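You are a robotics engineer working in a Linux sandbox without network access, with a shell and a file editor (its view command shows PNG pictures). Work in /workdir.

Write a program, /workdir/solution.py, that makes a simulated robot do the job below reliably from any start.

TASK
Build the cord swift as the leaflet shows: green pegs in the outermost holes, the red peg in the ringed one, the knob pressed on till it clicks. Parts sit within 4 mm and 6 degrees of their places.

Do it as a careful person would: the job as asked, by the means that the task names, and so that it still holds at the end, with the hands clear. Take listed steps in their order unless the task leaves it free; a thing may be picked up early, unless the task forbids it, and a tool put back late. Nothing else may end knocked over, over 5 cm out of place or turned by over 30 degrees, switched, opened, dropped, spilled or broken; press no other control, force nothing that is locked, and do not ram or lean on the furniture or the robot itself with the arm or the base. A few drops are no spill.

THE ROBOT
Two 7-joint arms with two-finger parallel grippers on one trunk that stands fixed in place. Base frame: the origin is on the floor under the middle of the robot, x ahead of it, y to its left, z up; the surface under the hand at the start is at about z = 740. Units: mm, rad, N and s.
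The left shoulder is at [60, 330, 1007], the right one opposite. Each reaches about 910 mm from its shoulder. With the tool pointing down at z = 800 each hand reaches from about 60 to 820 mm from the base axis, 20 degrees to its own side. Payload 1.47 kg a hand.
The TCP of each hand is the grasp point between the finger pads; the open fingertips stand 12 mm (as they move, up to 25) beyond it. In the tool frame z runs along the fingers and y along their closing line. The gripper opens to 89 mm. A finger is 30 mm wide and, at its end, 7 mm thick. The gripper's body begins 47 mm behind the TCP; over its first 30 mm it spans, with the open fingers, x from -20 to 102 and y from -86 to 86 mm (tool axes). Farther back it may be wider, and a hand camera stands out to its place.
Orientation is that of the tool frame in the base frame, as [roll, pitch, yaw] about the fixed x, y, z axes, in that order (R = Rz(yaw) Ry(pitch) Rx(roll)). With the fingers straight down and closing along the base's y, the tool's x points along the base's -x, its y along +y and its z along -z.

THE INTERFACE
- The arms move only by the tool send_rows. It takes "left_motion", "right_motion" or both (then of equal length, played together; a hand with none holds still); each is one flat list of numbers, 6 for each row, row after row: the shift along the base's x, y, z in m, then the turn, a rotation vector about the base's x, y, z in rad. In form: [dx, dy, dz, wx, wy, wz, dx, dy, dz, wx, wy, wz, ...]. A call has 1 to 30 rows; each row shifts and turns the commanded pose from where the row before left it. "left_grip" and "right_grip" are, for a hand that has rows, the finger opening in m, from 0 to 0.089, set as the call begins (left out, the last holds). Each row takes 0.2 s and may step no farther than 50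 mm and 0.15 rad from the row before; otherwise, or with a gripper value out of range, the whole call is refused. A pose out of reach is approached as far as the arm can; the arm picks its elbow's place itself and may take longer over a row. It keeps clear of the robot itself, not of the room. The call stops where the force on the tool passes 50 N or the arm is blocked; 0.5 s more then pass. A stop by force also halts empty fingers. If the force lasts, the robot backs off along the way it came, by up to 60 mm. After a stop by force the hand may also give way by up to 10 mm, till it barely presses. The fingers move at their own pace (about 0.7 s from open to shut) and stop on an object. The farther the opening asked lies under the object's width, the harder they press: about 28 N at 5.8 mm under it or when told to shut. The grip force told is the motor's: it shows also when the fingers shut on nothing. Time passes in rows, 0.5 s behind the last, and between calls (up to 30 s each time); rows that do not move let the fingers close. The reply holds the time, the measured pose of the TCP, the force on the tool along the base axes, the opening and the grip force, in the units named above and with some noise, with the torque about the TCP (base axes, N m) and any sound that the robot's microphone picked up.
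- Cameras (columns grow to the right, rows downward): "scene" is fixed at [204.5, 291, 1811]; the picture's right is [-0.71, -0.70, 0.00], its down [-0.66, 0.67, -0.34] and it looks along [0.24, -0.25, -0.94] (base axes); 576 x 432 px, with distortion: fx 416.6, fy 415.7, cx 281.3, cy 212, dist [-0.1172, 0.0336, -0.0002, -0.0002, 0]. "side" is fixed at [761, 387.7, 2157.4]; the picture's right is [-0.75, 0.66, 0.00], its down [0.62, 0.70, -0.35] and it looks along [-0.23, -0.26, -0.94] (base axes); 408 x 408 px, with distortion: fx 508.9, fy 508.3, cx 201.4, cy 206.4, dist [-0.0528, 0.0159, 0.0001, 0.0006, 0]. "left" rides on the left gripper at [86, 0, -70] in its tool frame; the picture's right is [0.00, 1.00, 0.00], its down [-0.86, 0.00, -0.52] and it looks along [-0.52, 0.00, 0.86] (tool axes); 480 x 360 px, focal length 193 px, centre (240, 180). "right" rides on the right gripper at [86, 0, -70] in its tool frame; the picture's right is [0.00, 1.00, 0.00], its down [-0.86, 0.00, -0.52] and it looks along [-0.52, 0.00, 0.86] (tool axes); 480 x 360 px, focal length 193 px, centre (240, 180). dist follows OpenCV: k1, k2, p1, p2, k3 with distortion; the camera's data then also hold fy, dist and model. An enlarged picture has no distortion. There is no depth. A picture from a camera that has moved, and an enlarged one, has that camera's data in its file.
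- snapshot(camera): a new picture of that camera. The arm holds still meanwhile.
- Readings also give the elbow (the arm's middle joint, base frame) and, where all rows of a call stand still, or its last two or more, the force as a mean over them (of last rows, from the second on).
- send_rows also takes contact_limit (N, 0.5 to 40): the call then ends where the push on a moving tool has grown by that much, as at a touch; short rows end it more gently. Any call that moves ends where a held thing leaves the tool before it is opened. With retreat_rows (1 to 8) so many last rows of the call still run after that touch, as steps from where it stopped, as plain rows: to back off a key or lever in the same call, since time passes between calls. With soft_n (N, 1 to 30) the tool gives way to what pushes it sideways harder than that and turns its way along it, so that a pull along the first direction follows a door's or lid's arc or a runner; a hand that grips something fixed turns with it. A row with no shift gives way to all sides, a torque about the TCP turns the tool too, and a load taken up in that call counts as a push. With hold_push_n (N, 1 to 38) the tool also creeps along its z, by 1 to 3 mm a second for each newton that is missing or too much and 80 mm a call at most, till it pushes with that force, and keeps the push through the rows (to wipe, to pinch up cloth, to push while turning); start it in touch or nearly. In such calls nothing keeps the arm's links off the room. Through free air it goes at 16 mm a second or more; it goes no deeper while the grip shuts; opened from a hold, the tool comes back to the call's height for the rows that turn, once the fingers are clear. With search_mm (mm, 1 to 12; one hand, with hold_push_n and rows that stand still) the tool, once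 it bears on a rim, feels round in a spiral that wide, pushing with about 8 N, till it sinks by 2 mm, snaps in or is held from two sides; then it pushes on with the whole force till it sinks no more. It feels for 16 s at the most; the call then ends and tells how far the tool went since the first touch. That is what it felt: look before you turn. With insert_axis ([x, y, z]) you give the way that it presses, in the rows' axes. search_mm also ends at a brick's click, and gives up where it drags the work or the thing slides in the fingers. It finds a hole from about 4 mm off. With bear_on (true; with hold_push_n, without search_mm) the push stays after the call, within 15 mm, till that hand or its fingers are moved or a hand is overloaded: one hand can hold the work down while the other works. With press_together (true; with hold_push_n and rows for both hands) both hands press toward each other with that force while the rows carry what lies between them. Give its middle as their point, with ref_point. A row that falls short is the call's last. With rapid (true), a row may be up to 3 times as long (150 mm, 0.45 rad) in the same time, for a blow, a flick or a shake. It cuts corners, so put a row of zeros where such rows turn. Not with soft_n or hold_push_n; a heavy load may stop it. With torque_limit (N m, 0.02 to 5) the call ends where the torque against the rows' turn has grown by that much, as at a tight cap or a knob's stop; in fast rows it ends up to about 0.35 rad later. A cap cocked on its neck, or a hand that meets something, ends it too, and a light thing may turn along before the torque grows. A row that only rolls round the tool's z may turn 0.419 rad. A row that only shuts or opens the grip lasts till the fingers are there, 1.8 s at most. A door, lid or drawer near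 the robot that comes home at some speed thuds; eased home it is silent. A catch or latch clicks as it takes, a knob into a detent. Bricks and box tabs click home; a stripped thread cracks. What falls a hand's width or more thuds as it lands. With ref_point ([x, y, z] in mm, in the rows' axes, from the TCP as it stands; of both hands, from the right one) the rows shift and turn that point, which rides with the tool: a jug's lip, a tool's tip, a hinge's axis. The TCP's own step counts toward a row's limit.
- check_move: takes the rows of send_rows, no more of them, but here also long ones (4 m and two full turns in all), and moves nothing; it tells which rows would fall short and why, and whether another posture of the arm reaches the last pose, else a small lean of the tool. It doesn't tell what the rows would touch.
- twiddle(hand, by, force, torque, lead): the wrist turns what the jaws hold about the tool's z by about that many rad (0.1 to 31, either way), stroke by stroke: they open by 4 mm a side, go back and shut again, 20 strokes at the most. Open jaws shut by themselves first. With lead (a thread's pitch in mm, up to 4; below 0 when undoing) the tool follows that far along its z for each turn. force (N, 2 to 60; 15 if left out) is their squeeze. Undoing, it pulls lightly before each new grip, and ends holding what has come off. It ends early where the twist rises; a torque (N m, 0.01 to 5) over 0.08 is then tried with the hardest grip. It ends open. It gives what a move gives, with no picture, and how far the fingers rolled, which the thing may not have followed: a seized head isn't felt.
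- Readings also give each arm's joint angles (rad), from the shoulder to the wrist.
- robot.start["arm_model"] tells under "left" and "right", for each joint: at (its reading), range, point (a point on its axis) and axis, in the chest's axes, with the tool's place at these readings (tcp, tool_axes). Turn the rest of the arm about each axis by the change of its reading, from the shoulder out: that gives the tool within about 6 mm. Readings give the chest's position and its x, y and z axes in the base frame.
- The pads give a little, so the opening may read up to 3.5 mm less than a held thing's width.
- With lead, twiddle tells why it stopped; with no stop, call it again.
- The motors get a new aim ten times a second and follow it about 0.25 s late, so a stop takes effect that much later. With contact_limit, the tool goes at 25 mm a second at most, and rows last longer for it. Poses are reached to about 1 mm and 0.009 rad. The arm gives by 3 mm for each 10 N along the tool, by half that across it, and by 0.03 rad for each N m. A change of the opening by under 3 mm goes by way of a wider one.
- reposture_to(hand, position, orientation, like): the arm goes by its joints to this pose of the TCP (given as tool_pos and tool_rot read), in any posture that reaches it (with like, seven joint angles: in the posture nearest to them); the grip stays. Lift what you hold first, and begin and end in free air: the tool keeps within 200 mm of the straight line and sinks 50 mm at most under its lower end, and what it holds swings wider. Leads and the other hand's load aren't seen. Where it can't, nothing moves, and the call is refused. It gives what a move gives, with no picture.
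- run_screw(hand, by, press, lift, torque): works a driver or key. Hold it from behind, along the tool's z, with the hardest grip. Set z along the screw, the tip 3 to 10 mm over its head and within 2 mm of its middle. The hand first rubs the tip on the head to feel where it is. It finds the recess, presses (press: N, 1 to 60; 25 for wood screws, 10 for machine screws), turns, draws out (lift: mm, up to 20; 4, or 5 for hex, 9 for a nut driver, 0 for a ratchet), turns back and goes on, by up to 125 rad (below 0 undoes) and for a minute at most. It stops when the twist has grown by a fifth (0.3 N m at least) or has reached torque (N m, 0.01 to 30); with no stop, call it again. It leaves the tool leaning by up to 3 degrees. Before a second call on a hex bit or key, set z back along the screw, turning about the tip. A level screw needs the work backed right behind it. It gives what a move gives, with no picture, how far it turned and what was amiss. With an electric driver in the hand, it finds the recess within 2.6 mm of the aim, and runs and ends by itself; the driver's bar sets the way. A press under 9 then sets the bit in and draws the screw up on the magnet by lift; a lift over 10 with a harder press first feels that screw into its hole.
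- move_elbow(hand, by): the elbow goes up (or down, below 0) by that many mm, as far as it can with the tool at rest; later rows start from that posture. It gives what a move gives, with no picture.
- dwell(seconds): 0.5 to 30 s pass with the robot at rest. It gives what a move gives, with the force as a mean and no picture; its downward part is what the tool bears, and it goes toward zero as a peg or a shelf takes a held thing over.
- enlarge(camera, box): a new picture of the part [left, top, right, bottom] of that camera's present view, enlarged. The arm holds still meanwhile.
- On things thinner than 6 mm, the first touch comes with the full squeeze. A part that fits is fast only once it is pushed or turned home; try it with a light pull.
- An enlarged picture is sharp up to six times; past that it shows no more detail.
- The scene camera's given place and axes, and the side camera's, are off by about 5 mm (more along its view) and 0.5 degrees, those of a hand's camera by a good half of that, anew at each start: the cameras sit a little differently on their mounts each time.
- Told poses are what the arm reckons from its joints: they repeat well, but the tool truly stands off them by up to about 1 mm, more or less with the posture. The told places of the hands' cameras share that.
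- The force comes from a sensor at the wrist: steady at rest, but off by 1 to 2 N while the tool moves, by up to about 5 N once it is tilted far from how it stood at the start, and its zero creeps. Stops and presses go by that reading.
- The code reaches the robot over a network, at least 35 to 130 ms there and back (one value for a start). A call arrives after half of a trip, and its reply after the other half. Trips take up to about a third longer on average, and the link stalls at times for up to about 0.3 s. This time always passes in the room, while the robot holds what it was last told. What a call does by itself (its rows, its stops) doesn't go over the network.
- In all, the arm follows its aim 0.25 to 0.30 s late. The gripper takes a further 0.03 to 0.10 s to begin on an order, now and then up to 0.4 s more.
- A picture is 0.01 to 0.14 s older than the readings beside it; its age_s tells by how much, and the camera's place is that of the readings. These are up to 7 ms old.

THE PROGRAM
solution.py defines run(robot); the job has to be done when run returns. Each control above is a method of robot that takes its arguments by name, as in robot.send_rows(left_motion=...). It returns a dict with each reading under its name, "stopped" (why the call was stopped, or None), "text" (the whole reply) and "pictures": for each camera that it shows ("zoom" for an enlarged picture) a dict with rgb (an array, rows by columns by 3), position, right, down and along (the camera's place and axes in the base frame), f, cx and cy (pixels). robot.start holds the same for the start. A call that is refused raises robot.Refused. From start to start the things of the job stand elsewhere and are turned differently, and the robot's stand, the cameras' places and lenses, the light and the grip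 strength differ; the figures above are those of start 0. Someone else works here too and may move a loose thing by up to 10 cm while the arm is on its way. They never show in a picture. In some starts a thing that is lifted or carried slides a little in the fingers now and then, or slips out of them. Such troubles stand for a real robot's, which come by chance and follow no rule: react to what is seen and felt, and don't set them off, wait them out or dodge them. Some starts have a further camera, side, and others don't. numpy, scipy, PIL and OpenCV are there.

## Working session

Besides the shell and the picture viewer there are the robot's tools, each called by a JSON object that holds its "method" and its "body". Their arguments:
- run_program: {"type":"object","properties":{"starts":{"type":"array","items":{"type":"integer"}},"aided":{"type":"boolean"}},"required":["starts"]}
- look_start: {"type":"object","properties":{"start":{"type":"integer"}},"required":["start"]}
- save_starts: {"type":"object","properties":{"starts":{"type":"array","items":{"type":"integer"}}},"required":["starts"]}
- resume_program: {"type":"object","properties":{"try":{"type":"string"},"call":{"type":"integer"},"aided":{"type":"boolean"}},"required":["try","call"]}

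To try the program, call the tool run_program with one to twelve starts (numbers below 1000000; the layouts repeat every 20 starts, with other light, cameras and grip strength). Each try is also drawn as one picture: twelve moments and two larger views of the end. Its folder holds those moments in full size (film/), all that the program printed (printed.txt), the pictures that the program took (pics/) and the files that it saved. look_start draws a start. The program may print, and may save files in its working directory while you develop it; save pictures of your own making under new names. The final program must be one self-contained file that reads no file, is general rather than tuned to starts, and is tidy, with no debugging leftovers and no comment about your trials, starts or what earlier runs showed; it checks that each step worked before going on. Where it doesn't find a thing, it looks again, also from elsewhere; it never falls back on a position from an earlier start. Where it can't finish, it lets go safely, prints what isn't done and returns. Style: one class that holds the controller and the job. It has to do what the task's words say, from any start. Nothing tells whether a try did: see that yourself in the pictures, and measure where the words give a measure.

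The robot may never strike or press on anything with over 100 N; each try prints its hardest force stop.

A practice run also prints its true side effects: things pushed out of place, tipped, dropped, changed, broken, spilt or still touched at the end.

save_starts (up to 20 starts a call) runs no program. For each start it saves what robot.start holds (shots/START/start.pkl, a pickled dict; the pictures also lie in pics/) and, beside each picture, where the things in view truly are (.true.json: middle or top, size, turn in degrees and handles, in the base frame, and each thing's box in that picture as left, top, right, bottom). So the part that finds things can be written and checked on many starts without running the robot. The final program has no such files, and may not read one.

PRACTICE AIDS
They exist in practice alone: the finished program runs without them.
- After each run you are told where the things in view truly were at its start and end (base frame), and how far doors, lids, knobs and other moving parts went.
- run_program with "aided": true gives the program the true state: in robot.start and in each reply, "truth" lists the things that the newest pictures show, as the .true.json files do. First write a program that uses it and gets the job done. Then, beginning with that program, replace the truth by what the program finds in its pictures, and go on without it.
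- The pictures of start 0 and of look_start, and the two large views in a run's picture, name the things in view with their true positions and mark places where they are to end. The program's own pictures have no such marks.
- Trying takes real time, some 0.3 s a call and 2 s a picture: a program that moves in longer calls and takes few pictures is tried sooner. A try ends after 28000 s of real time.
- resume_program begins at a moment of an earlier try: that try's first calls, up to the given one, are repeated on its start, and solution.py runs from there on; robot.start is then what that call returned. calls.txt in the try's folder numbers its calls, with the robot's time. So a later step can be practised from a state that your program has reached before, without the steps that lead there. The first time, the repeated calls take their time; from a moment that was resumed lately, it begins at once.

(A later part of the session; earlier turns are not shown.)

```bash
cd /workdir && cat part1.py
```

```text
"""Builds the cord swift of the leaflet. Units: mm, rad, N. A pose is a 4 x 4 matrix in the base frame."""

from functools import cache
from itertools import product
from types import SimpleNamespace

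import cv2
import numpy as np
from numpy.linalg import inv, norm
from scipy.ndimage import gaussian_filter1d
from scipy.spatial.transform import Rotation

TABLE = 740.0
SIDE = {"left": 1, "right": -1}
SHOULDER = {hand: np.array([60.0, 330.0 * side, 1007.0]) for hand, side in SIDE.items()}
OPEN = 89.0
SLACK = 13.0  # how much wider than a part the fingers open
HOVER = 60.0  # how high over a grasp the hand looks
ROOM = 28.0  # how far a loose part has to lie from the swift


# ---------------------------------------------------------------- geometry

def wrap(angle):
    return (angle + np.pi) % (2 * np.pi) - np.pi


def frame(shift=(0, 0, 0), turn=(0, 0, 0)):
    pose = np.eye(4)
    pose[:3, :3] = Rotation.from_rotvec(turn).as_matrix()
    pose[:3, 3] = shift
    return pose


def upright(x=0, y=0, z=0, yaw=0):
    return frame((x, y, z), (0, 0, yaw))


def raised(pose, by):
    return upright(z=by) @ pose


def apply(pose, points):
    """Points in the frame of a pose, or of each of a stack of poses, as seen from outside."""
    return points @ np.swapaxes(pose[..., :3, :3], -1, -2) + pose[..., None, :3, 3]


def heading(pose):
    return np.arctan2(pose[1, 0], pose[0, 0])


def rotation_between(a, b):
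    return Rotation.from_matrix(b[:3, :3] @ a[:3, :3].T).as_rotvec()


def tool_pose(point, yaw=0.0, tilt=0.0):
    """The fingers point down and the camera stands out toward yaw; tilt swings the fingertips that way."""
    return upright(*point, yaw) @ frame(turn=(0, -tilt, 0)) @ np.diag([1.0, -1, -1, 1])


def tool_yaw(pose):
    return np.arctan2(pose[..., 0, 1], -pose[..., 1, 1])


def bearing(hand, pose):
    return np.arctan2(pose[..., 1, 3] - SHOULDER[hand][1], pose[..., 0, 3] - SHOULDER[hand][0])


def box(xs, ys, zs):
    return np.array(list(product(xs, ys, zs)), float)


def box_faces(solid):
    """The planes of the box round a solid, each as its outward normal and offset."""
    return np.c_[np.vstack([np.eye(3), -np.eye(3)]), np.r_[-solid.max(0), solid.min(0)]]


def box_skin(solid, spacing=13):
    """Points all over the box round a solid."""
    low, high = solid.min(0), solid.max(0)
    points = box(*[np.linspace(a, b, int((b - a) // spacing) + 2) for a, b in zip(low, high)])
    return points[((points == low) | (points == high)).any(1)]


def lathe(*profile, corners=32):
    """The corners of a round solid, from pairs of radius and height."""
    angle = np.arange(corners) * 2 * np.pi / corners
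    return np.vstack([np.c_[r * np.cos(angle), r * np.sin(angle), np.full(corners, z)] for r, z in profile])


# ---------------------------------------------------------------- the kit

def shape(solids, colour=None, lines=(), edge="colour", is_round=False):
    """A thing made of convex solids, with its origin in the middle of its underside."""
    corners = np.vstack(solids)
    return SimpleNamespace(solids=solids, colour=colour, lines=lines, edge=edge, is_round=is_round,
                           size=np.ptp(corners, axis=0), faces=box_faces(corners), skin=box_skin(corners))


def ring(corners, facing, window=None):
    """The edge of a flat, level patch that faces up (1) or down (-1); it may show only through a window."""
    return SimpleNamespace(corners=corners, facing=facing, window=window)


def hole(x, top, bottom):
    """The rims of a chamfered hole, as seen from either end."""
    lines = []
    for near, far, way in ((top, bottom, 1), (bottom, top, -1)):
        outer, mouth, end = (lathe(rim) + (x, 0, 0) for rim in ((6.6, near), (5.4, near - 1.2 * way),
                                                                 (5.4, far + 1.2 * way)))
        lines += [ring(outer, way), ring(mouth, way), ring(end, way, mouth)]
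    return lines


def bar(length, width, height, colour, peg_holes=()):
    """A bar with a half-lap notch, which opens upward in the pale ones."""
    half, gap, sides = length / 2, width / 2 + 0.4, (-width / 2, width / 2)
    ends = (gap, half), (-half, -gap)
    notched, web = (1, (0, height / 2)) if colour == "pale" else (-1, (height / 2, height))
    lines = [ring(box(xs, sides, (height * (way > 0),)), way) for way in (1, -1)
             for xs in (ends if way == notched else [(-half, half)])]
    for x in (0, *peg_holes, *(-x for x in peg_holes)):
        lines += hole(x, height, 0) if x else hole(0, *web[::-1])
    return shape([*(box(xs, sides, (0, height)) for xs in ends), box((-half, half), sides, web)], colour, lines)


def disc(radius, height, chamfer, colour):
    profile = (radius - chamfer, 0), (radius, chamfer), (radius, height - chamfer), (radius - chamfer, height)
    return shape([lathe(*profile)], colour, hole(0, height, 0), is_round=True)


def peg(length, colour):
    return shape([lathe((3.7, 0), (5, 1.3), (5, 26)), lathe((7, 26), (7, length - 3.5), (4.5, length))], colour,
                 is_round=True)


def ball(radius, centre, colour):
    latitudes = np.linspace(-np.arcsin(centre / radius), np.pi / 2, 14)
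    return shape([lathe(*zip(radius * np.cos(latitudes), centre + radius * np.sin(latitudes)))], colour,
                 is_round=True)


def wedge(depth, width, height, colour):
    """A stand whose front slopes up and away."""
    sides = (-width / 2, width / 2)
    form = shape([np.vstack([box((-depth / 2, depth / 2), sides, (0,)), box((depth / 2,), sides, (height,))])], colour)
    form.faces[2] = np.array([-height, 0, depth, -height * depth / 2]) / np.hypot(height, depth)
    return form


def open_fingers():
    """Pad, plate and rib of both wide-open fingers, in the tool frame."""
    arc = np.linspace(0, np.pi / 2, 5)
    solids = []
    for half, faces, tip, r in ((14, (44.35, 46.3), 10.3, 0.5), (16.4, (46.3, 51.4), 11.4, 3.4),
                                (8.6, (51, 58.2), 1.7, 3.1)):
        profile = [*zip(half - r + r * np.cos(arc), tip - r + r * np.sin(arc)), (half, -28)]
        slab = np.array([(s * x, y, z) for x, z in profile for s in (1, -1) for y in faces])
        solids += [slab, slab * (1, -1, 1)]
    return shape(solids, edge="dark")


GREEN_PEGS = [f"green peg {i}" for i in (1, 2, 3, 4)]
SHAPES = {
    "pale foot": bar(260, 40, 28, "pale"),
    "dark foot": bar(260, 40, 28, "dark"),
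    "axle": shape([lathe((3.8, 0), (5, 1.2), (5, 73.8), (3.8, 75)), lathe((3.5, 75), (3.5, 86), (2.5, 87))],
                  edge="shine", is_round=True),
    "spacer": disc(25, 20, 2, "white"),
    "pale arm": bar(360, 32, 20, "pale", (80, 120, 160)),
    "dark arm": bar(360, 32, 20, "dark", (80, 120, 160)),
    "collar": disc(15, 10, 1.2, "yellow"),
    "knob": ball(16, 11, "yellow"),
    **{name: peg(110, "green") for name in GREEN_PEGS},
    "red peg": peg(60, "red"),
    "block": shape([box((-144, 144), (-25, 25), (0, 28))], "wood"),
    "leaflet": wedge(193, 420, 265, "white"),
}
# The leaflet's steps: what a part goes on, its place there, how far it slides in, and how high over its underside
# the fingertips end when they hold it.
STEPS = {
    name: SimpleNamespace(support=support, place=place, lead=lead, fingers=fingers)
    for name, support, place, lead, fingers in (
        ("pale foot", "site", upright(), 0, 4),
        ("dark foot", "pale foot", upright(yaw=np.pi / 2), 28, 4),
        ("axle", "dark foot", upright(z=3), 25, 47),
        ("spacer", "dark foot", upright(z=28), 63, 3),
        ("pale arm", "dark foot", upright(z=48, yaw=-np.pi / 2), 43, 3),
        ("dark arm", "pale arm", upright(yaw=np.pi / 2), 43, 3),
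        ("collar", "dark arm", upright(z=20), 23, 1.5),
        ("knob", "dark arm", upright(z=32), 11, 2),
        (GREEN_PEGS[0], "pale arm", upright(160, 0, -6), 26, 80),
        (GREEN_PEGS[1], "pale arm", upright(-160, 0, -6), 26, 80),
        (GREEN_PEGS[2], "dark arm", upright(160, 0, -6), 26, 80),
        (GREEN_PEGS[3], "dark arm", upright(-160, 0, -6), 26, 80),
        ("red peg", "dark arm", upright(80, 0, -6), 26, 33),
    )
}
# Where along the block its pegs stand.
IN_BLOCK = dict(zip([*GREEN_PEGS[:2], "red peg", *GREEN_PEGS[2:], "axle"], range(-120, 121, 48)))
# Colours against the table's: ranges of log(red / blue), log(red / green) and log(brightness).
COLOURS = {
    "table": ((-0.3, 0.1), (-0.06, 0.06), (-0.9, 0.35)),
    "pale": ((0.52, 1.0), (0.2, 0.42), (0.15, 2)),
    "dark": ((0.45, 1.0), (0.3, 0.55), (-0.8, 0.05)),
    "wood": ((0.55, 1.1), (0.25, 0.5), (-0.3, 2)),
    "white": ((0.15, 0.48), (0.07, 0.25), (0.35, 2)),
    "yellow": ((1.0, 3), (0.15, 0.5), (-0.6, 2)),
    "green": ((0.1, 0.7), (-0.6, -0.07), (-1, 1)),
    "red": ((0.7, 3), (0.62, 3), (-1, 1)),
}


def finger_tip(width):
    """How far the fingertips stand beyond the TCP at an opening."""
    return np.sqrt(55**2 - (width / 2 - 9) ** 2) - 30


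def gripper_solids(width):
    """Boxes round the fingers, their links and the gripper's body, in the tool frame."""
    half, tip = width / 2, finger_tip(width)
    side = [box((-17, 17), (half - 0.5, half + 8), (tip - 42, tip + 0.5)),
            box((-10, 10), (half, half + 15), (tip - 60, tip - 8)),
            box((-10, 10), (half - 8, half + 34), (tip - 75, tip - 42)),
            box((-8, 8), (half, half + 53), (tip - 90, tip - 60))]
    return side + [b * (1, -1, 1) for b in side] + [box((-27, 27), (-52, 52), (-110, -47))]


# ---------------------------------------------------------------- fitting outlines to pictures

def project(view, points):
    seen = apply(inv(view.pose), points)
    depth = np.maximum(seen[..., 2], 1.0)
    return view.centre + view.focal * seen[..., :2] / depth[..., None], depth


def hull(view, solid, pose):
    """The corners of a solid that make up its outline, and their places in the picture."""
    pixels = project(view, apply(pose, solid))[0]
    order = cv2.convexHull(pixels.astype(np.float32), returnPoints=False).ravel()
    return solid[order], pixels[order]


def within(polygon, pixels):
    normal = (np.roll(polygon, -1, axis=0) - polygon)[:, ::-1] * (1, -1)
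    return (pixels @ normal.T - (polygon * normal).sum(1)).max(1) < 0


def hidden(view, points, covers):
    """Which points lie in or behind the boxes round the covers, a list of poses with their solids."""
    found = np.zeros(len(points), bool)
    for pose, solids in covers:
        start, eye = apply(inv(pose), points), apply(inv(pose), view.pose[None, :3, 3])
        ray = eye - start + 1e-6
        for solid in solids:
            a, b = (solid.min(0) - start) / ray, (solid.max(0) - start) / ray
            enter, leave = np.minimum(a, b).max(1), np.maximum(a, b).min(1)
            found |= (leave > np.maximum(enter, 2.5 / norm(ray, axis=1))) & (enter < 1)
    return found


def trace(view, solid, pose, spacing):
    """Points along the outline of a convex solid, their places in the picture and their outward normals there."""
    corners, pixels = hull(view, solid, pose)
    edge = np.roll(pixels, -1, axis=0) - pixels
    length = norm(edge, axis=1) + 1e-9
    ends = np.cumsum(length)
    at = np.linspace(0, ends[-1], int(np.clip(ends[-1] / spacing, 12, 1500)), endpoint=False)
    i = np.searchsorted(ends, at, side="right")
    rest = ((ends[i] - at) / length[i])[:, None]
    points = apply(pose, corners[i] * rest + np.roll(corners, -1, axis=0)[i] * (1 - rest))
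    return points, project(view, points)[0], edge[i, ::-1] * (1, -1) / length[i, None]


def outline(view, form, pose, covers):
    """Visible points of a shape's outline and hole rims, their outward normals in the picture, and which are rims."""
    polygons = [hull(view, solid, pose)[1] for solid in form.solids]
    found = []
    for solid in form.solids:
        points, pixels, normals = trace(view, solid, pose, 5)
        keep = ~np.any([within(polygon, pixels + 1.5 * normals) for polygon in polygons], axis=0)
        found.append(np.c_[points, pixels, normals, np.zeros(len(keep))][keep])
    eye = (inv(pose) @ view.pose)[:3, 3]
    for edge in form.lines:
        if (eye[2] - edge.corners[0, 2]) * edge.facing > 0.3 * norm(eye - edge.corners, axis=1).min():
            points, pixels, normals = trace(view, edge.corners, pose, 5)
            keep = ~hidden(view, points + 1.5 * edge.facing * pose[:3, 2], [(pose, form.solids)])
            if edge.window is not None:
                keep = within(hull(view, edge.window, pose)[1], pixels + 2 * normals)
            found.append(np.c_[points, pixels, normals, np.ones(len(keep))][keep])
    points, pixels, normals, on_rim = np.split(np.vstack(found), (3, 5, 7), axis=1)
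    keep = ((pixels > 4) & (pixels < np.array(view.rgb.shape[1::-1]) - 5)).all(1)
    keep[keep] = ~hidden(view, points[keep], covers + view.covers)
    return points[keep], normals[keep], on_rim[keep, 0] > 0


def edge_strength(slope, mean, kind):
    """From 0 to 1, how much of an edge of that kind there is where the colour has this slope and this mean."""
    r, g, b = np.moveaxis(slope / (mean + 6), -1, 0)
    light = (r + g + b) / 3
    if kind == "dark":
        strength = 0.4 * np.maximum(light, 0)
    else:
        strength = np.hypot(np.hypot(r - b, r - g) / 2, light * (0.3 if kind == "shine" else 0.08))
    return strength / (strength + 0.08)


def edge_maps(view, kind):
    """The edge strength at every pixel, for each of 16 directions."""
    if kind not in view.edges:
        image, mean = (cv2.GaussianBlur(view.rgb, (0, 0), blur) for blur in (0.8, 3))
        across, down = cv2.Sobel(image, -1, 1, 0) / 4, cv2.Sobel(image, -1, 0, 1) / 4
        view.edges[kind] = [edge_strength(across * cos + down * sin, mean, kind)
                            for cos, sin, _ in np.float32(lathe((1, 0), corners=16))]
    return view.edges[kind]


def sight(view, form, pose, basis, covers):
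    """A shape's outline in a view, and how many pixels each point moves as the shape moves in the basis."""
    points, normal, rim = outline(view, form, pose, covers)
    pixels, depth = project(view, points)
    pull = np.dstack([np.broadcast_to(np.eye(2) * view.focal, (len(points), 2, 2)), view.centre - pixels])
    pull = pull / depth[:, None, None] @ view.pose[:3, :3].T @ basis[:3, :3]
    flow = np.dstack([pull, np.cross(apply(inv(basis), points)[:, None], pull)])
    return SimpleNamespace(view=view, pixels=pixels, normal=normal, rim=rim, flow=flow, scale=view.focal / depth,
                           outward=np.einsum("ni,nij->nj", normal, flow), kinds=((form.edge, ~rim), ("shine", rim)))


def outline_scores(seen, moves, blur):
    """For each of the moves, how much edge lies under the outline."""
    score = np.zeros(len(moves))
    stride = 1 + len(seen.pixels) // 200
    for kind, which in seen.kinds:
        i = np.flatnonzero(which)[::stride]
        if len(i):
            way = np.rint(np.arctan2(seen.normal[i, 1], seen.normal[i, 0]) * 8 / np.pi).astype(int) % 16
            maps = np.array([cv2.GaussianBlur(m, (0, 0), blur) for m in edge_maps(seen.view, kind)])
            u, v = (np.rint(seen.pixels[i, k] + moves @ seen.flow[i, k].T).astype(int).clip(0, maps.shape[2 - k] - 1)
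                    for k in (0, 1))
            score += maps[way, v, u].sum(1) * stride
    return score


def nearest_edges(seen, window):
    """For each outline point, how far out along its normal the picture's edge lies, and how strong that is."""
    offsets = np.arange(-window - 4, window + 4.1, 0.5)
    line = seen.pixels[:, None] + offsets[:, None] * seen.normal[:, None]
    tangent = seen.normal[:, None, ::-1] * (1, -1)
    rgb = np.mean([cv2.remap(seen.view.rgb, (line + k * tangent).astype(np.float32), None, cv2.INTER_LINEAR,
                             borderMode=cv2.BORDER_REPLICATE) for k in (-1.3, 0, 1.3)], axis=0)
    slope, mean = 4 * gaussian_filter1d(rgb, 1.6, axis=1, order=1), gaussian_filter1d(rgb, 6, axis=1)
    s = np.zeros(rgb.shape[:2])
    for kind, which in seen.kinds:
        s[which] = edge_strength(slope[which], mean[which], kind)
    peak = (s >= np.roll(s, 1, 1)) & (s >= np.roll(s, -1, 1)) & (s > 0.17) & (np.abs(offsets) <= window)
    k = np.argmax(peak * s * (1 - 0.3 * (offsets / window) ** 2), axis=1)
    rows = np.arange(len(k))
    before, at, after = s[rows, k - 1], s[rows, k], s[rows, k + 1]
    found = peak[rows, k]
    return (offsets[k] + 0.25 * (after - before) / np.maximum(2 * at - before - after, 1e-6)) * found, at * found


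def fit_outline(form, pose, basis, sigma, views, covers):
    """Moves a pose till the shape's outline lies on the pictures' edges; sigma is how far it may be off, as a shift
    and a turn in the basis. Returns the pose and the share of the visible outline that found an edge."""
    sigma = np.asarray(sigma, float)
    move = np.zeros(6)

    def moved():
        return basis @ frame(move[:3], move[3:]) @ inv(basis) @ pose

    def sights():
        found = [sight(view, form, moved(), basis @ frame(move[:3]), covers) for view in views]
        return [seen for seen in found if len(seen.pixels) >= 8]

    span, step = 2.5 * sigma, np.inf
    while step > 2:
        if not (seen := sights()):
            return pose, 0.0
        gain = np.max([np.percentile(np.abs(s.outward), 85, axis=0) for s in seen], axis=0) + 1e-6
        step = 1.5
        while np.prod(2 * np.rint(span * gain / step) + 1) > 8000:
            step *= 1.15
        axes = [np.arange(-n, n + 1) * step / g for n, g in zip(np.rint(span * gain / step), gain)]
        grid = np.stack(np.meshgrid(*axes), -1).reshape(-1, 6)
        score = sum(outline_scores(s, grid, 0.5 * step) for s in seen)
        move += grid[np.argmax(score * (1 - 0.008 * (((move + grid) / sigma) ** 2).sum(1)))]
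        span = np.minimum(0.7 * span, 1.5 * step / gain)
    # Two further unknowns take up how far blur and chamfers shift all outer edges and all rims.
    prior = np.r_[sigma, 0.3, 0.3] ** -2
    for window in (4.0, 3.0, 3.0, 2.5, 2.5):
        if not (seen := sights()):
            return pose, 0.0
        shift, strength = map(np.concatenate, zip(*[nearest_edges(s, window) for s in seen]))
        slopes = np.vstack([np.c_[s.outward, ~s.rim, s.rim] for s in seen])
        noise = np.concatenate([0.4 + 0.08 * s.scale for s in seen])
        change = np.zeros(8)
        for _ in range(4):
            miss = (shift - slopes @ change) / noise
            weight = strength / (1 + miss**2 / window) ** 2 / noise**2 * min(1, 120 / len(miss))
            change = np.linalg.solve(slopes.T @ (slopes * weight[:, None]) + np.diag(prior),
                                     slopes.T @ (weight * shift) - prior * np.r_[move, 0, 0])
        move += change[:6]
    return moved(), float(np.mean((strength > 0) & (np.abs(miss) < 2)))
```

```bash
cd /workdir && cat part2.py part3.py
```

```text
# ---------------------------------------------------------------- finding things on the table

CELL = 3.0
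CELLS = np.dstack(np.meshgrid(np.arange(150, 1250, CELL), np.arange(-750, 750, CELL), indexing="ij"))


def colours(view):
    """For each colour, how well every pixel matches it; and which pixels the gripper leaves free."""
    free = np.ones(view.rgb.shape[:2], np.float32)
    for pose, solids in view.covers:
        for solid in solids:
            cv2.fillConvexPoly(free, np.rint(hull(view, solid, pose)[1]).astype(np.int32), 0)
    free = cv2.erode(free, np.ones((7, 7)), borderType=cv2.BORDER_CONSTANT, borderValue=0)
    rgb = cv2.GaussianBlur(view.rgb, (0, 0), 0.6) + 4
    middle = rgb[(free > 0) & (np.indices(free.shape)[0] < view.centre[1])]
    blue = middle[:, 2] / middle[:, 0]
    r, g, b = np.moveaxis(np.log(rgb / np.median(middle[blue > 0.87 * np.percentile(blue, 92)], axis=0)), -1, 0)
    features = np.dstack([r - b, r - g, (r + g + b) / 3])
    match = {"free": free}
    for name, ranges in COLOURS.items():
        low, high = np.float32(ranges).T
        inside = np.minimum(features - low, high - features) / np.float32([0.15, 0.08, 0.15])
        match[name] = (inside.min(2) + 1).clip(0, 1) * free
    return match


def from_above(views, colour, height):
    """A map of where a colour lies at a height. Any view that sees the table through a cell clears it."""
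    cells = np.dstack([CELLS, np.full(CELLS.shape[:2], height)])
    layers = []
    for view in views:
        view.colours = view.colours or colours(view)
        image = np.dstack([view.colours[name] for name in (colour, "free", "table")])
        layers.append(cv2.remap(image, project(view, cells)[0].astype(np.float32), None, cv2.INTER_LINEAR))
    match, free, table = np.moveaxis(np.array(layers), -1, 0)
    return table.max(0) if colour == "table" else match.sum(0) / (free.sum(0) + 0.01) * (1 - table.max(0))


def footprint(pose, size, margin):
    """The cells of the map within a margin of a rectangle."""
    local = (CELLS - pose[:2, 3]) @ upright(yaw=heading(pose))[:2, :2]
    return (np.abs(local) < np.asarray(size[:2]) / 2 + margin).all(-1)


def patches(evidence, size, is_round, count):
    """The places where a patch of that length and width stands out most from its surroundings, with their scores."""
    reach = np.ceil((np.hypot(*size[:2]) / 2 + 12) / CELL)
    offsets = np.dstack(np.mgrid[-reach:reach + 1, -reach:reach + 1]) * CELL
    yaws = [0] if is_round else np.arange(0, np.pi, 14 / size[0]) - np.pi / 2
    scores = []
    for yaw in yaws:
        along, across = np.moveaxis(np.abs(offsets @ upright(yaw=yaw)[:2, :2]), -1, 0)
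        if is_round:
            along = across = np.hypot(along, across)
        along, across = along - size[0] / 2, across - size[1] / 2
        inside, sides, ends = (along < 0) & (across < 0), np.abs(across - 6) < 4, np.abs(along - 7) < 5
        if not is_round:
            sides, ends = sides & (along < 0), ends & (across < 0)
        kernel = inside / inside.sum() - 0.5 * sides / sides.sum() - 0.5 * ends / ends.sum()
        scores.append(cv2.filter2D(evidence, -1, kernel, borderType=cv2.BORDER_CONSTANT))
    best, turn = np.max(scores, axis=0), np.argmax(scores, axis=0)
    found = []
    for _ in range(count):
        cell = np.unravel_index(np.argmax(best), best.shape)
        found.append((upright(*CELLS[cell], TABLE, yaws[turn[cell]]), best[cell]))
        best[footprint(found[-1][0], size, 8)] = 0
    return found


# ---------------------------------------------------------------- reach and clearance

def obstacle(faces, pose):
    """The planes round a thing in the base frame; it counts as solid down to the floor."""
    planes = faces @ inv(pose)
    return np.delete(planes, np.argmin(planes[:, 2]), axis=0)


def clearances(points, obstacles):
    """For each set of points, its least distance from each obstacle."""
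    planes = np.float32(obstacles).transpose(1, 0, 2)
    points = np.float32(points)
    return np.maximum.reduce([points @ plane[:, :3].T + plane[:, 3] for plane in planes]).min(-2)


def crowding(points, obstacles):
    """For each set of points, a cost for coming near the obstacles; infinite where it may touch one."""
    gaps = clearances(points + (0, 0, 3), obstacles)
    return np.where(gaps < 4, np.inf, np.maximum(25 - gaps, 0) ** 2 / 150).sum(-1)


def strain(hand, poses, twist_limit=2.2):
    """How awkward tool poses are for an arm with its elbow up; infinite where it can't take them."""
    def unit(v):
        return v / norm(v, axis=-1, keepdims=True)

    def dot(a, b):
        return (a * b).sum(-1, keepdims=True)

    axis = poses[..., :3, 2]
    flange = poses[..., :3, 3] - 247 * axis - SHOULDER[hand]
    forearm = outward = unit(flange * (1, 1, 0))
    for _ in range(3):
        offset = unit(forearm - dot(forearm, axis) * axis)
        wrist = flange - 76 * offset
        reach = norm(wrist, axis=-1, keepdims=True)
        corner = np.arccos(np.clip((reach**2 + 351**2 - 298**2) / (2 * 351 * reach), -1, 1))
        slope = np.arcsin(wrist[..., 2:] / reach) - corner - 0.22
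        forearm = unit(wrist * (1, 1, 0)) * np.cos(slope) + np.sin(slope) * (0, 0, 1)
    bend = np.arccos(dot(forearm, axis))
    twist = np.abs(np.arctan2(dot(offset, poses[..., :3, 1]), dot(offset, poses[..., :3, 0])))
    cost = (np.maximum(reach - 590, 0) / 30) ** 2 + (np.maximum(0.7 - bend, 0) / 0.3) ** 2 + 0.25 * twist**2
    possible = (reach < 640) & (bend > 0.28) & (twist < twist_limit) & (dot(offset, outward) > 0.2)
    return np.where(possible, cost, np.inf)[..., 0]


@cache
def hand_skin(width):
    """Points all over the gripper, its camera and the wrist, in the tool frame."""
    beside = [box((76, 106), (-14, 14), (-100, -68)), box((-58, -27), (-18, 18), (-122, -85))]
    wrist = box_skin(box((-45, 45), (-52, 52), (-260, -110)), 30)
    return np.vstack([*map(box_skin, gripper_solids(width) + beside), wrist])


@cache
def grasps(name):
    """Tool poses on a part, by kind of grasp and by turn that leaves the part looking the same; and the kinds' costs."""
    form = SHAPES[name]
    turns = np.arange(0, 2 * np.pi, np.pi / 12 if form.is_round else np.pi)
    offsets = [0] if form.is_round else [s * x for x in (0, 20, 44, 56, 70, 90, 110, 140) for s in (1, -1)
                                         if x < form.size[0] / 2 - 15][1:]
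    poses, costs = [], []
    for offset, tilt in product(offsets, (0, 0.15, 0.3, 0.45, 0.6)):
        back = 20 * np.sin(tilt)
        edge = (offset, 0, STEPS[name].fingers + (15 - back) * np.sin(tilt))
        grasp = tool_pose(edge, 0, tilt) @ frame((back, 0, -finger_tip(form.size[1])))
        poses.append([upright(yaw=turn) @ grasp for turn in turns])
        costs.append(3 * tilt + (offset / 35) ** 2 + 1.5 * (offset > 0))
    return np.array(poses), np.array(costs)


def grasp_costs(name, pose, obstacles):
    """For each hand, what each of a part's grasps costs with the part at a pose."""
    tools = pose @ grasps(name)[0]
    costs = np.array([np.maximum(strain(hand, tools), strain(hand, raised(tools, 1.5 * HOVER))) for hand in SIDE])
    usable = np.isfinite(costs).any(0)
    near = obstacles[clearances(pose[None, :3, 3] * (1, 1, 0), obstacles) < 330]
    if usable.any():
        costs[:, usable] += crowding(apply(tools[usable], hand_skin(SHAPES[name].size[1] + SLACK)), near)
    return costs


def best_grasp(name, taking, leaving):
    """From the grasps' costs at both ends, the best hand, grasp for taking and grasp for leaving, or None."""
    poses, costs = grasps(name)
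    total = taking.min(2) + leaving.min(2) + costs
    i, kind = np.unravel_index(np.argmin(total), total.shape)
    if np.isfinite(total[i, kind]):
        return SimpleNamespace(hand=list(SIDE)[i], cost=total[i, kind], take=poses[kind, taking[i, kind].argmin()],
                               leave=poses[kind, leaving[i, kind].argmin()])
    return None


def line(hand, start, end, step=35.0, twist=0.0):
    """Tool poses along a straight line, turning the way round that keeps the wrist off its stops."""
    first = bearing(hand, start) + twist + wrap(tool_yaw(start) - bearing(hand, start) - twist)
    last = bearing(hand, end) + wrap(tool_yaw(end) - bearing(hand, end))
    lean = upright(yaw=-first) @ start
    swing = rotation_between(lean, upright(yaw=-last) @ end)
    lean[:3, 3] = 0
    count = int(max(norm((end - start)[:3, 3]) / step, np.hypot(last - first, norm(swing)) / 0.12)) + 1
    return [upright(*(start + (end - start) * t)[:3, 3], first + (last - first) * t) @ frame(turn=swing * t) @ lean
            for t in np.arange(1, count + 1) / count]


def spots(table, spacing, turns):
    """Upright poses all over the table."""
    xs, ys = (np.arange(-size / 2 + 30, size / 2 - 30, spacing) for size in table.size)
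    return table.pose @ np.array([upright(x, y, 0, yaw) for x, y, yaw in product(xs, ys, turns)])


def rim(name):
    """Points round a thing's plan, low enough that only distances to the sides count."""
    half = SHAPES[name].size / 2
    return box_skin(box((-half[0], half[0]), (-half[1], half[1]), (-500,)), 30)


def before(name, poses):
    """Those of the poses whose parts go on before this one."""
    earlier = list(STEPS)[:list(STEPS).index(name)]
    return {part: pose for part, pose in poses.items() if part in earlier}
```

```bash
cd /workdir && sed -n 1,420p part4.py
```

```text
# ---------------------------------------------------------------- the controller and the job

class SwiftBuilder:
    """Finds the parts with the hand cameras, plans where to build, and puts the swift together step by step.
    A step that goes wrong raises RuntimeError; the table is then surveyed again and the step tried anew."""

    def __init__(self, robot):
        self.robot = robot
        self.state = robot.start
        self.mount = {hand: np.eye(4) for hand in SIDE}
        self.table = None
        self.site = None
        self.pose = {}
        self.built = []
        self.held = None

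    # ------------------------------------------------------------ moving

    def tool(self, hand):
        pose = frame(self.state[f"{hand}_tool_pos"])
        pose[:3, :3] = Rotation.from_euler("xyz", self.state[f"{hand}_tool_rot"]).as_matrix()
        return pose

    def width(self, hand):
        return self.state[f"{hand}_width"]

    def send(self, hand, path, grip=None, **options):
        """Plays tool poses from where the tool stands; tells whether it got to the last one."""
        if grip is not None:
            options[f"{hand}_grip"] = grip / 1000
        poses = [self.tool(hand), *path]
        rows = [np.r_[(b - a)[:3, 3] / 1000, rotation_between(a, b)] for a, b in zip(poses, path)]
        for first in range(0, len(rows), 30):
            chunk = rows[first:first + 30]
            self.state = self.robot.send_rows(**{f"{hand}_motion": np.ravel(chunk).tolist()}, **options)
            if self.state["stopped"] or norm((self.tool(hand) - poses[first + len(chunk)])[:3, 3]) > 8:
                return False
        return True

    def move(self, hand, goal, step=35.0, grip=None):
        """Moves straight through free air."""
        for _ in range(3):
            twist = SIDE[hand] * self.state[f"{hand}_joint angles"][6]
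            if self.send(hand, line(hand, self.tool(hand), goal, step, twist), grip):
                return
            if "force" in (self.state["stopped"] or "") or norm(self.state[f"{hand}_ft_force"]) > 15:
                break
        raise RuntimeError(f"the {hand} arm did not get where it was sent")

    def feel(self, hand, goal, limit, step=4.0):
        """Moves slowly till the tool meets a force; returns how far it stands over the goal."""
        self.send(hand, line(hand, self.tool(hand), goal, step), contact_limit=limit)
        return (self.tool(hand) - goal)[2, 3]

    def wiggle(self, hand, radius):
        """Rubs round in a small circle with a light push, so that a part that bears on an edge finds its way in."""
        circle = lathe((radius, 0), corners=8)
        path = [frame(shift) @ self.tool(hand) for shift in (*circle, circle[0], (0, 0, 0))]
        self.send(hand, path, hold_push_n=4, insert_axis=[0, 0, -1])

    def grip(self, hand, width):
        self.send(hand, [self.tool(hand)] * 4, width)

    def travel(self, hand, goal, grip=None):
        """Goes to a pose by the lowest way on which the hand and its load keep well clear of everything."""
        other, = set(SIDE) - {hand}
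        if self.tool(other)[2, 3] < 1000 or SIDE[other] * self.tool(other)[1, 3] < 280:
            self.park(other)
        start = self.tool(hand)
        points = hand_skin(round(max(self.width(hand), grip or 0)))
        if self.held:
            points = np.vstack([points, apply(self.held.pose, SHAPES[self.held.name].skin)])
        obstacles = self.obstacles(self.pose)
        routes = []
        for height in np.arange(min(start[2, 3], goal[2, 3]), 1100, 25):
            a, b = (raised(pose, max(height - pose[2, 3], 0)) for pose in (start, goal))
            hub = [frame((450, 150 * SIDE[hand], max(a[2, 3], b[2, 3])) - pose[:3, 3]) @ pose for pose in (a, b)]
            for stops in ([a, b], [a, *hub, b]):
                path = np.array([a] + [pose for ends in zip(stops, stops[1:]) for pose in line(hand, *ends, 25)])
                if np.isfinite(strain(hand, path, 2.8)).all():
                    routes.append((crowding(apply(path, points), obstacles).sum() + height / 100 + len(stops), stops))
        cost, stops = min(routes, key=lambda route: route[0], default=(np.inf, []))
        if not np.isfinite(cost):
            raise RuntimeError(f"there is no clear way for the {hand} hand")
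        if not np.allclose(start, stops[0]):
            self.move(hand, stops[0], 20)
        for last, stop in zip(stops, [*stops[1:], goal]):
            if not np.allclose(last, stop):
                self.move(hand, stop, grip=grip)

    def park(self, hand):
        """Takes a hand up in front of its shoulder, out of the other's way."""
        goal = tool_pose((430, 320 * SIDE[hand], 1080))
        self.move(hand, raised(self.tool(hand), max(900 - self.tool(hand)[2, 3], 0)))
        self.move(hand, goal, grip=40)

    def unfold(self, hand):
        """Brings an arm from its start to a posture with the camera outward and the elbow over the shoulder."""
        pose, side = self.tool(hand), SIDE[hand]
        if abs(pose[1, 3]) > 400:
            turn = bearing(hand, pose)
            self.move(hand, frame((-50 * np.cos(turn), -50 * np.sin(turn), 20)) @ pose)
            pose = upright(yaw=-turn) @ self.tool(hand)
            pose[:3, 3] = 370, 330 * side, self.tool(hand)[2, 3]
            self.move(hand, pose)
        self.move(hand, tool_pose((400, 290 * side, 1080)))
        self.move(hand, tool_pose((540, 300 * side, 1060)))
        self.state = self.robot.reposture_to(hand=hand, position=[580, 320 * side, 1060], orientation=[np.pi, 0, 0],
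                                             like=[0, 0.1, 0, 1.6, 0, 1.5, 0])

    # ------------------------------------------------------------ seeing

    def look(self, hand, part=None):
        """A view from a hand's camera, or from an enlarged part of it."""
        if part is None:
            picture = self.robot.snapshot(camera=hand)["pictures"][hand]
        else:
            picture = self.robot.enlarge(camera=hand, box=part)["pictures"]["zoom"]
        pose = frame(picture["position"])
        pose[:3, :3] = Rotation.from_matrix(np.c_[picture["right"], picture["down"], picture["along"]]).as_matrix()
        return SimpleNamespace(rgb=np.float32(picture["rgb"]), pose=pose @ self.mount[hand], focal=picture["f"],
                               centre=np.array([picture["cx"], picture["cy"]]) - 0.5, edges={}, colours=None,
                               covers=[(self.tool(hand), gripper_solids(self.width(hand)))])

    def look_closely(self, hand, *points):
        """A plain view, and an enlarged one of what lies round some points."""
        plain = self.look(hand)
        pixels, depth = project(plain, np.array(points))
        reach = 18 * plain.focal / depth[:, None]
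        low, high = (pixels - reach).min(0), (pixels + reach).max(0)
        half = np.clip(((high - low) / (8, 6)).max(), 14, 40) * np.array([4, 3])
        middle = np.clip((low + high) / 2, half, plain.rgb.shape[1::-1] - half)
        return [plain, self.look(hand, [round(edge) for edge in (*middle - half, *middle + half)])]

    def calibrate(self, hand):
        """Finds how a camera really sits on its mount, from where it sees the open fingers."""
        for x, y, tilt in ((560, 300, 0.5), (600, 150, 0.5), (560, 100, 0.75)):
            self.move(hand, tool_pose((x, y * SIDE[hand], 1080), 0, tilt), grip=OPEN)
            self.grip(hand, OPEN)
            views = [self.look(hand, part) for part in ([80, 190, 200, 280], [280, 190, 400, 280])]
            tool = seen = self.tool(hand)
            for view in views:
                view.covers = [(tool, [box((-20, 20), (36 * s, 64 * s), (-60, -20)) for s in (1, -1)])]
            basis = tool @ frame((86, 0, -70), (0, -0.8, 0)) @ frame((0, 0, 100))
            for sigma in ((4, 4, 6, 1e-4, 1e-4, 1e-4), (1, 1, 1, 0.005, 0.005, 0.005)):
                seen, share = fit_outline(open_fingers(), seen, basis, sigma, views, [])
            if share > 0.7:
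                self.mount[hand] = self.mount[hand] @ inv(views[0].pose) @ tool @ inv(seen) @ views[0].pose
                return
        raise RuntimeError(f"the {hand} camera could not be calibrated")

    def covers(self, without=()):
        return [(pose, SHAPES[name].solids) for name, pose in self.pose.items()
                if name not in without and name != "leaflet"]

    def survey(self):
        """Looks over the whole table with both hands, and finds what lies there."""
        views = []
        for hand, side in SIDE.items():
            for x, y, tilt in ((430, 320, 0), (560, 300, 0.6), (540, 50, 0.25)):
                self.move(hand, tool_pose((x, y * side, 1080), 0, tilt), grip=OPEN)
                views.append(self.look(hand))
            self.park(hand)
        self.find_all(views)

    def find_all(self, views):
        top = cv2.morphologyEx(np.uint8(from_above(views, "table", TABLE) > 0.5), cv2.MORPH_OPEN, np.ones((5, 5)))
        _, labels, stats, _ = cv2.connectedComponentsWithStats(top)
        middle, size, angle = cv2.minAreaRect(np.float32(CELLS[labels == 1 + np.argmax(stats[1:, 4])]))
        quarters = round(angle / 90)
        self.table = SimpleNamespace(pose=upright(*middle, TABLE, np.radians(angle - 90 * quarters)),
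                                     size=np.roll(size, quarters))
        unclaimed = footprint(self.table.pose, self.table.size, 0)
        self.pose = {name: self.pose[name] for name in self.built}
        strip = from_above(views, "white", TABLE + 4) * np.roll(top, 15, axis=0) * unclaimed
        (front, score), = patches(strip, (420, 15 * CELL), False, 1)
        if score > 0.3:
            self.pose["leaflet"] = front @ upright(yaw=-np.pi / 2 * np.sign(heading(front))) @ upright(74)
        for name in ("pale foot", "dark foot", "pale arm", "dark arm", "block", "spacer", "collar", "knob"):
            for known, pose in self.pose.items():
                unclaimed &= ~footprint(pose, SHAPES[known].size, 3)
            if name not in self.built:
                self.find(name, views, unclaimed)
        if "dark arm" in self.pose and "dark arm" not in self.built:
            self.turn_toward("dark arm", views, "red", 80, 20)
        if "block" in self.pose:
            self.turn_toward("block", views, "green", -120, 90)
            for name, x in IN_BLOCK.items():
                self.pose.setdefault(name, self.pose["block"] @ upright(x, 0, 8))

    def find(self, name, views, unclaimed):
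        """Finds a thing by its colour and size, then by its outline."""
        form = SHAPES[name]
        evidence = from_above(views, form.colour, TABLE + form.size[2] / 2) * unclaimed
        best = 0.1
        for pose, score in patches(evidence, form.size, form.is_round, 2):
            if score > 0.3:
                pose, share = fit_outline(form, pose, pose, (3, 3, 1e-4, 1e-4, 1e-4, 0.02), views, self.covers([name]))
                if score * share**2 > best:
                    best, self.pose[name] = score * share**2, pose

    def turn_toward(self, name, views, colour, x, height):
        """Turns a thing's frame end for end if the colour shows at -x rather than at x."""
        evidence = from_above(views, colour, TABLE + height)
        ends = [self.pose[name] @ upright(yaw=yaw) for yaw in (0, np.pi)]
        self.pose[name] = max(ends, key=lambda pose: evidence[footprint(pose @ upright(x, 0), (0, 0), 12)].sum())

    # ------------------------------------------------------------ planning

    def obstacles(self, poses, without=None):
        """The things at these poses, the table's top, and walls along its far edge and its sides."""
        x, y = self.table.size / 2
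        room = [box((-2000, 2000), (-2000, 2000), (-1, 0)), box((x + 20, 2000), (-2000, 2000), (0, 2000)),
                box((-2000, 2000), (y + 3, 2000), (0, 2000)), box((-2000, 2000), (-2000, -y - 3), (0, 2000))]
        return np.array([obstacle(box_faces(solid), self.table.pose) for solid in room]
                        + [obstacle(SHAPES[name].faces, pose) for name, pose in poses.items() if name != without])

    def goals(self, site):
        """Where every part is to be, going by the parts that are on already."""
        goals = {"site": site}
        for name, step in STEPS.items():
            goals[name] = self.pose[name] if name in self.built else goals[step.support] @ step.place
        del goals["site"]
        return goals

    def choose_grasp(self, name, scene, goal):
        obstacles = self.obstacles(scene, without=name)
        return best_grasp(name, grasp_costs(name, scene[name], obstacles), grasp_costs(name, goal, obstacles))

    def elbow_room(self, name, poses, goals):
        """How far a loose part at these poses lies from all that is built before its turn."""
        planes = [obstacle(SHAPES[part].faces, goal) for part, goal in before(name, goals).items()]
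        return clearances(apply(poses, rim(name)), planes).min(-1) if planes else np.full(poses.shape[:-2], np.inf)

    def on_table(self, points):
        """How far inside the table's edges each set of points stays."""
        return (self.table.size / 2 - np.abs(apply(inv(self.table.pose), points)[..., :2])).min((-1, -2))

    def loose(self):
        return [name for name in STEPS if name not in self.built and name not in IN_BLOCK and name in self.pose]

    def choose_site(self):
        """The place to build at which the fewest parts are in the way and every step is in easy reach."""
        sites = np.vstack([[self.pose["pale foot"]], spots(self.table, 20, np.arange(0, np.pi, np.pi / 12))])
        local = self.goals(upright())
        holes = apply(sites, np.array([local[name][:3, 3] for name in GREEN_PEGS]))
        spans = {hand: norm((sites[:, :3, 3] - SHOULDER[hand])[:, :2], axis=-1) for hand in SIDE}
        peg_hand = min(SIDE, key=lambda hand: norm(self.pose["block"][:3, 3] - SHOULDER[hand]))
        farthest = norm((holes - SHOULDER[peg_hand])[..., :2], axis=-1).max(1)
        keep = (np.maximum(*spans.values()) < 760) & (farthest < 800)
        costs = (sum(np.maximum(span - 600, 0) ** 2 for span in spans.values()) + np.maximum(farthest - 680, 0) ** 2)
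        costs = costs / 5000 + 1.5 * (np.arange(len(sites)) > 0)
        sites, costs = sites[keep], costs[keep]
        feet, arms = (apply(sites, np.vstack([apply(local[f"{colour} {kind}"], rim(f"{colour} {kind}"))
                                              for colour in ("pale", "dark")])) for kind in ("foot", "arm"))
        fixed = self.obstacles({name: self.pose[name] for name in ("leaflet", "block") if name in self.pose})[1:]
        gaps = [self.on_table(feet), clearances(arms, fixed).min(1)]
        costs += sum(np.where(gap < 20, np.inf, np.maximum(60 - gap, 0) ** 2 / 800) for gap in gaps)
        room = {name: self.elbow_room(name, inv(sites) @ self.pose[name], local) for name in self.loose()}
        for name, gap in room.items():
            costs += np.where(gap < ROOM, 4 if SHAPES[name].is_round else 6, np.maximum(50 - gap, 0) ** 2 / 500)
        best = (np.inf, None)
        for i in np.argsort(costs)[:25]:
            if costs[i] < best[0]:
                cost = costs[i] + self.rehearse(sites[i], [name for name, gap in room.items() if gap[i] < ROOM])
                best = min(best, (cost, sites[i]), key=lambda entry: entry[0])
        if best[1] is None:
            raise RuntimeError("there is no room to build")
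        self.site = best[1]

    def rehearse(self, site, in_the_way):
        """What the grasps of all steps would cost at a site."""
        scene = {name: pose for name, pose in self.pose.items() if name not in in_the_way}
        total = 0.0
        for name, goal in self.goals(site).items():
            if name in scene and not np.allclose(scene[name], goal):
                grasp = self.choose_grasp(name, scene, goal)
                total += 0.3 * grasp.cost if grasp else np.inf if name in IN_BLOCK else 8
            scene[name] = goal
        return total

    def free_spot(self, name):
        """A place near by where a part is out of the way, and from which it can be put on the swift."""
        form, goals = SHAPES[name], self.goals(self.site)
        turns = [0] if form.is_round else np.arange(0, np.pi, np.pi / 12)
        places = spots(self.table, 20, turns)
        points = apply(places, rim(name))
        others = clearances(points, self.obstacles(self.pose, without=name)[1:]).min(1)
        gap = np.minimum.reduce([others, self.elbow_room(name, places, goals) - 10, self.on_table(points) + 10])
        far = np.min([norm((places[:, :3, 3] - shoulder)[:, :2], axis=-1) for shoulder in SHOULDER.values()], axis=0)
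        costs = (np.where(gap < 22, np.inf, np.maximum(60 - gap, 0) ** 2 / 300) + np.maximum(far - 620, 0) ** 2 / 3000
                 + norm((places - self.pose[name])[:, :3, 3], axis=-1) / 200)
        for i in np.argsort(costs)[:min(np.isfinite(costs).sum(), 150)]:
            if self.choose_grasp(name, self.pose, places[i]) and self.choose_grasp(
                    name, {**self.pose, **before(name, goals), name: places[i]}, goals[name]):
                return places[i]
        raise RuntimeError(f"there is no free place for the {name}")

    # ------------------------------------------------------------ looking closely

    def refit(self, name, views, sigma):
        """Fits a part's pose anew; tells whether the part is there."""
        pose, share = fit_outline(SHAPES[name], self.pose[name], self.pose[name], sigma, views, self.covers([name]))
        if share > 0.45:
            self.pose[name] = pose
        return share > 0.45

    def track(self, support, views):
        """Fits the feet or the arms anew, as one cross and then the support alone; the rest moves along."""
        cross = [name for name in self.built if name.split()[-1] == support.split()[-1]]
        was = self.pose[support]
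        local = {name: inv(was) @ self.pose[name] for name in cross}
        form = shape([apply(local[name], solid) for name in cross for solid in SHAPES[name].solids],
                     lines=[ring(apply(local[name], edge.corners), 1) for name in cross
                            for edge in SHAPES[name].lines if edge.facing > 0 and edge.window is None])
        pose, share = fit_outline(form, was, was, (4, 4, 1e-4, 1e-4, 1e-4, 0.03), views, self.covers(cross))
        if share < 0.45:
            raise RuntimeError(f"the {support} is not where it was")
        for name in self.built:
            turns = name in cross or self.built.index(name) > self.built.index(support)
            self.pose[name] = (pose @ inv(was) if turns else frame((pose - was)[:3, 3])) @ self.pose[name]
        self.refit(support, views, (0.7, 0.7, 1e-4, 1e-4, 1e-4, 0.008))

    def check_hold(self):
        hand, name = self.held.hand, self.held.name
        if abs(self.width(hand) - self.held.width) > 3.5:
            self.held = None
            raise RuntimeError(f"the {name} is not in the fingers")

    def look_at_load(self, target):
        """Finds how the held part sits in the fingers; returns the views, in which it now counts as a cover."""
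        self.check_hold()
        hand, form = self.held.hand, SHAPES[self.held.name]
        tool = self.tool(hand)
        views = self.look_closely(hand, target, *apply(tool @ self.held.pose, box((0,), (0,), (0, 20))))
        pose, share = fit_outline(form, tool @ self.held.pose, tool @ frame((0, 0, 12)),
                                  (2, 0.3, 2, 0.004, 0.03, 0.004), views, [])
        if share > 0.45:
            self.held.pose = inv(tool) @ pose
        for view in views:
            view.covers.append((tool @ self.held.pose, form.solids))
        return views

    # ------------------------------------------------------------ handling

    def take(self, name, grasp):
        hand, form = grasp.hand, SHAPES[name]
        self.travel(hand, raised(self.pose[name] @ grasp.take, HOVER), form.size[1] + SLACK)
        lean = 0.012 if name in IN_BLOCK else 1e-4
        views = self.look_closely(hand, *apply(self.pose[name], box((0,), (0,), (form.size[2] / 2, form.size[2]))))
        if not self.refit(name, views, (3, 3, 1e-4, lean, lean, 1e-4 if form.is_round else 0.02)):
            raise RuntimeError(f"the {name} is not where it was")
        part = self.pose[name]
        goal = part @ grasp.take
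        goal[:3, :3] = (upright(yaw=heading(part)) @ grasp.take)[:3, :3]
        self.move(hand, raised(goal, 45))
        for height in (8, 0):
            if self.feel(hand, raised(goal, height), 5) > 3:
                raise RuntimeError(f"the fingers met something over the {name}")
        self.grip(hand, 0)
        self.held = SimpleNamespace(hand=hand, name=name, pose=inv(grasp.take), width=form.size[1])
        self.check_hold()
        del self.pose[name]
        self.move(hand, raised(self.tool(hand), HOVER), 10)
        self.check_hold()

    def leave(self, name, grasp, spot=None):
        """Sets the held part down at a spot on the table, or else at its place on the swift."""
        hand, step = grasp.hand, STEPS[name]
        lead = step.lead if spot is None else 0

        def goal(height=0.0):
            place = self.goals(self.site)[name] if spot is None else spot
            return raised(place @ grasp.leave @ inv(grasp.take) @ inv(self.held.pose), height)

        push = 15 if name == "knob" and spot is None else 3.5
        for _ in range(3):
            self.travel(hand, goal(lead + 30))
            views = self.look_at_load((goal(lead) @ self.held.pose)[:3, 3])
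            if spot is None:
                self.track(step.support, views)
            self.move(hand, goal(lead + 12))
            for height in (lead + 6, lead + 1.5):
                self.feel(hand, goal(height), 3.5)
            short = self.feel(hand, goal(-3), push) - 3
            for radius in (1.2, 2.2):
                if short > 2 and spot is None:
                    self.wiggle(hand, radius)
                    short = self.feel(hand, goal(-3), push) - 3
            self.check_hold()
            if short < 2:
                break
            self.move(hand, raised(self.tool(hand), lead + 10 - short), 10)
        else:
            raise RuntimeError(f"the {name} does not go on")
        self.let_go()
        self.pose[name][2, 3] = (goal_place := self.goals(self.site)[name] if spot is None else spot)[2, 3]
        views = self.look_closely(hand, *apply(self.pose[name], box((0,), (0,), (SHAPES[name].size[2],))))
        self.refit(name, views, (1.5, 1.5, 1e-4, 1e-4, 1e-4, 1e-4 if SHAPES[name].is_round else 0.015))

    def let_go(self):
        hand, name = self.held.hand, self.held.name
        pose = self.tool(hand) @ self.held.pose
        self.pose[name] = upright(*pose[:3, 3], heading(pose))
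        self.grip(hand, SHAPES[name].size[1] + SLACK)
        self.held = None
        self.move(hand, raised(self.tool(hand), HOVER), 12)

    def shift(self, name, spot):
        grasp = self.choose_grasp(name, self.pose, spot)
        if grasp is None:
            raise RuntimeError(f"the {name} cannot be gripped")
        self.take(name, grasp)
        self.leave(name, grasp, spot)

    def advance(self):
        """Puts the next part on, or first moves a part that is in the way or lies where it can't be taken from."""
        name = next(name for name in STEPS if name not in self.built)
```

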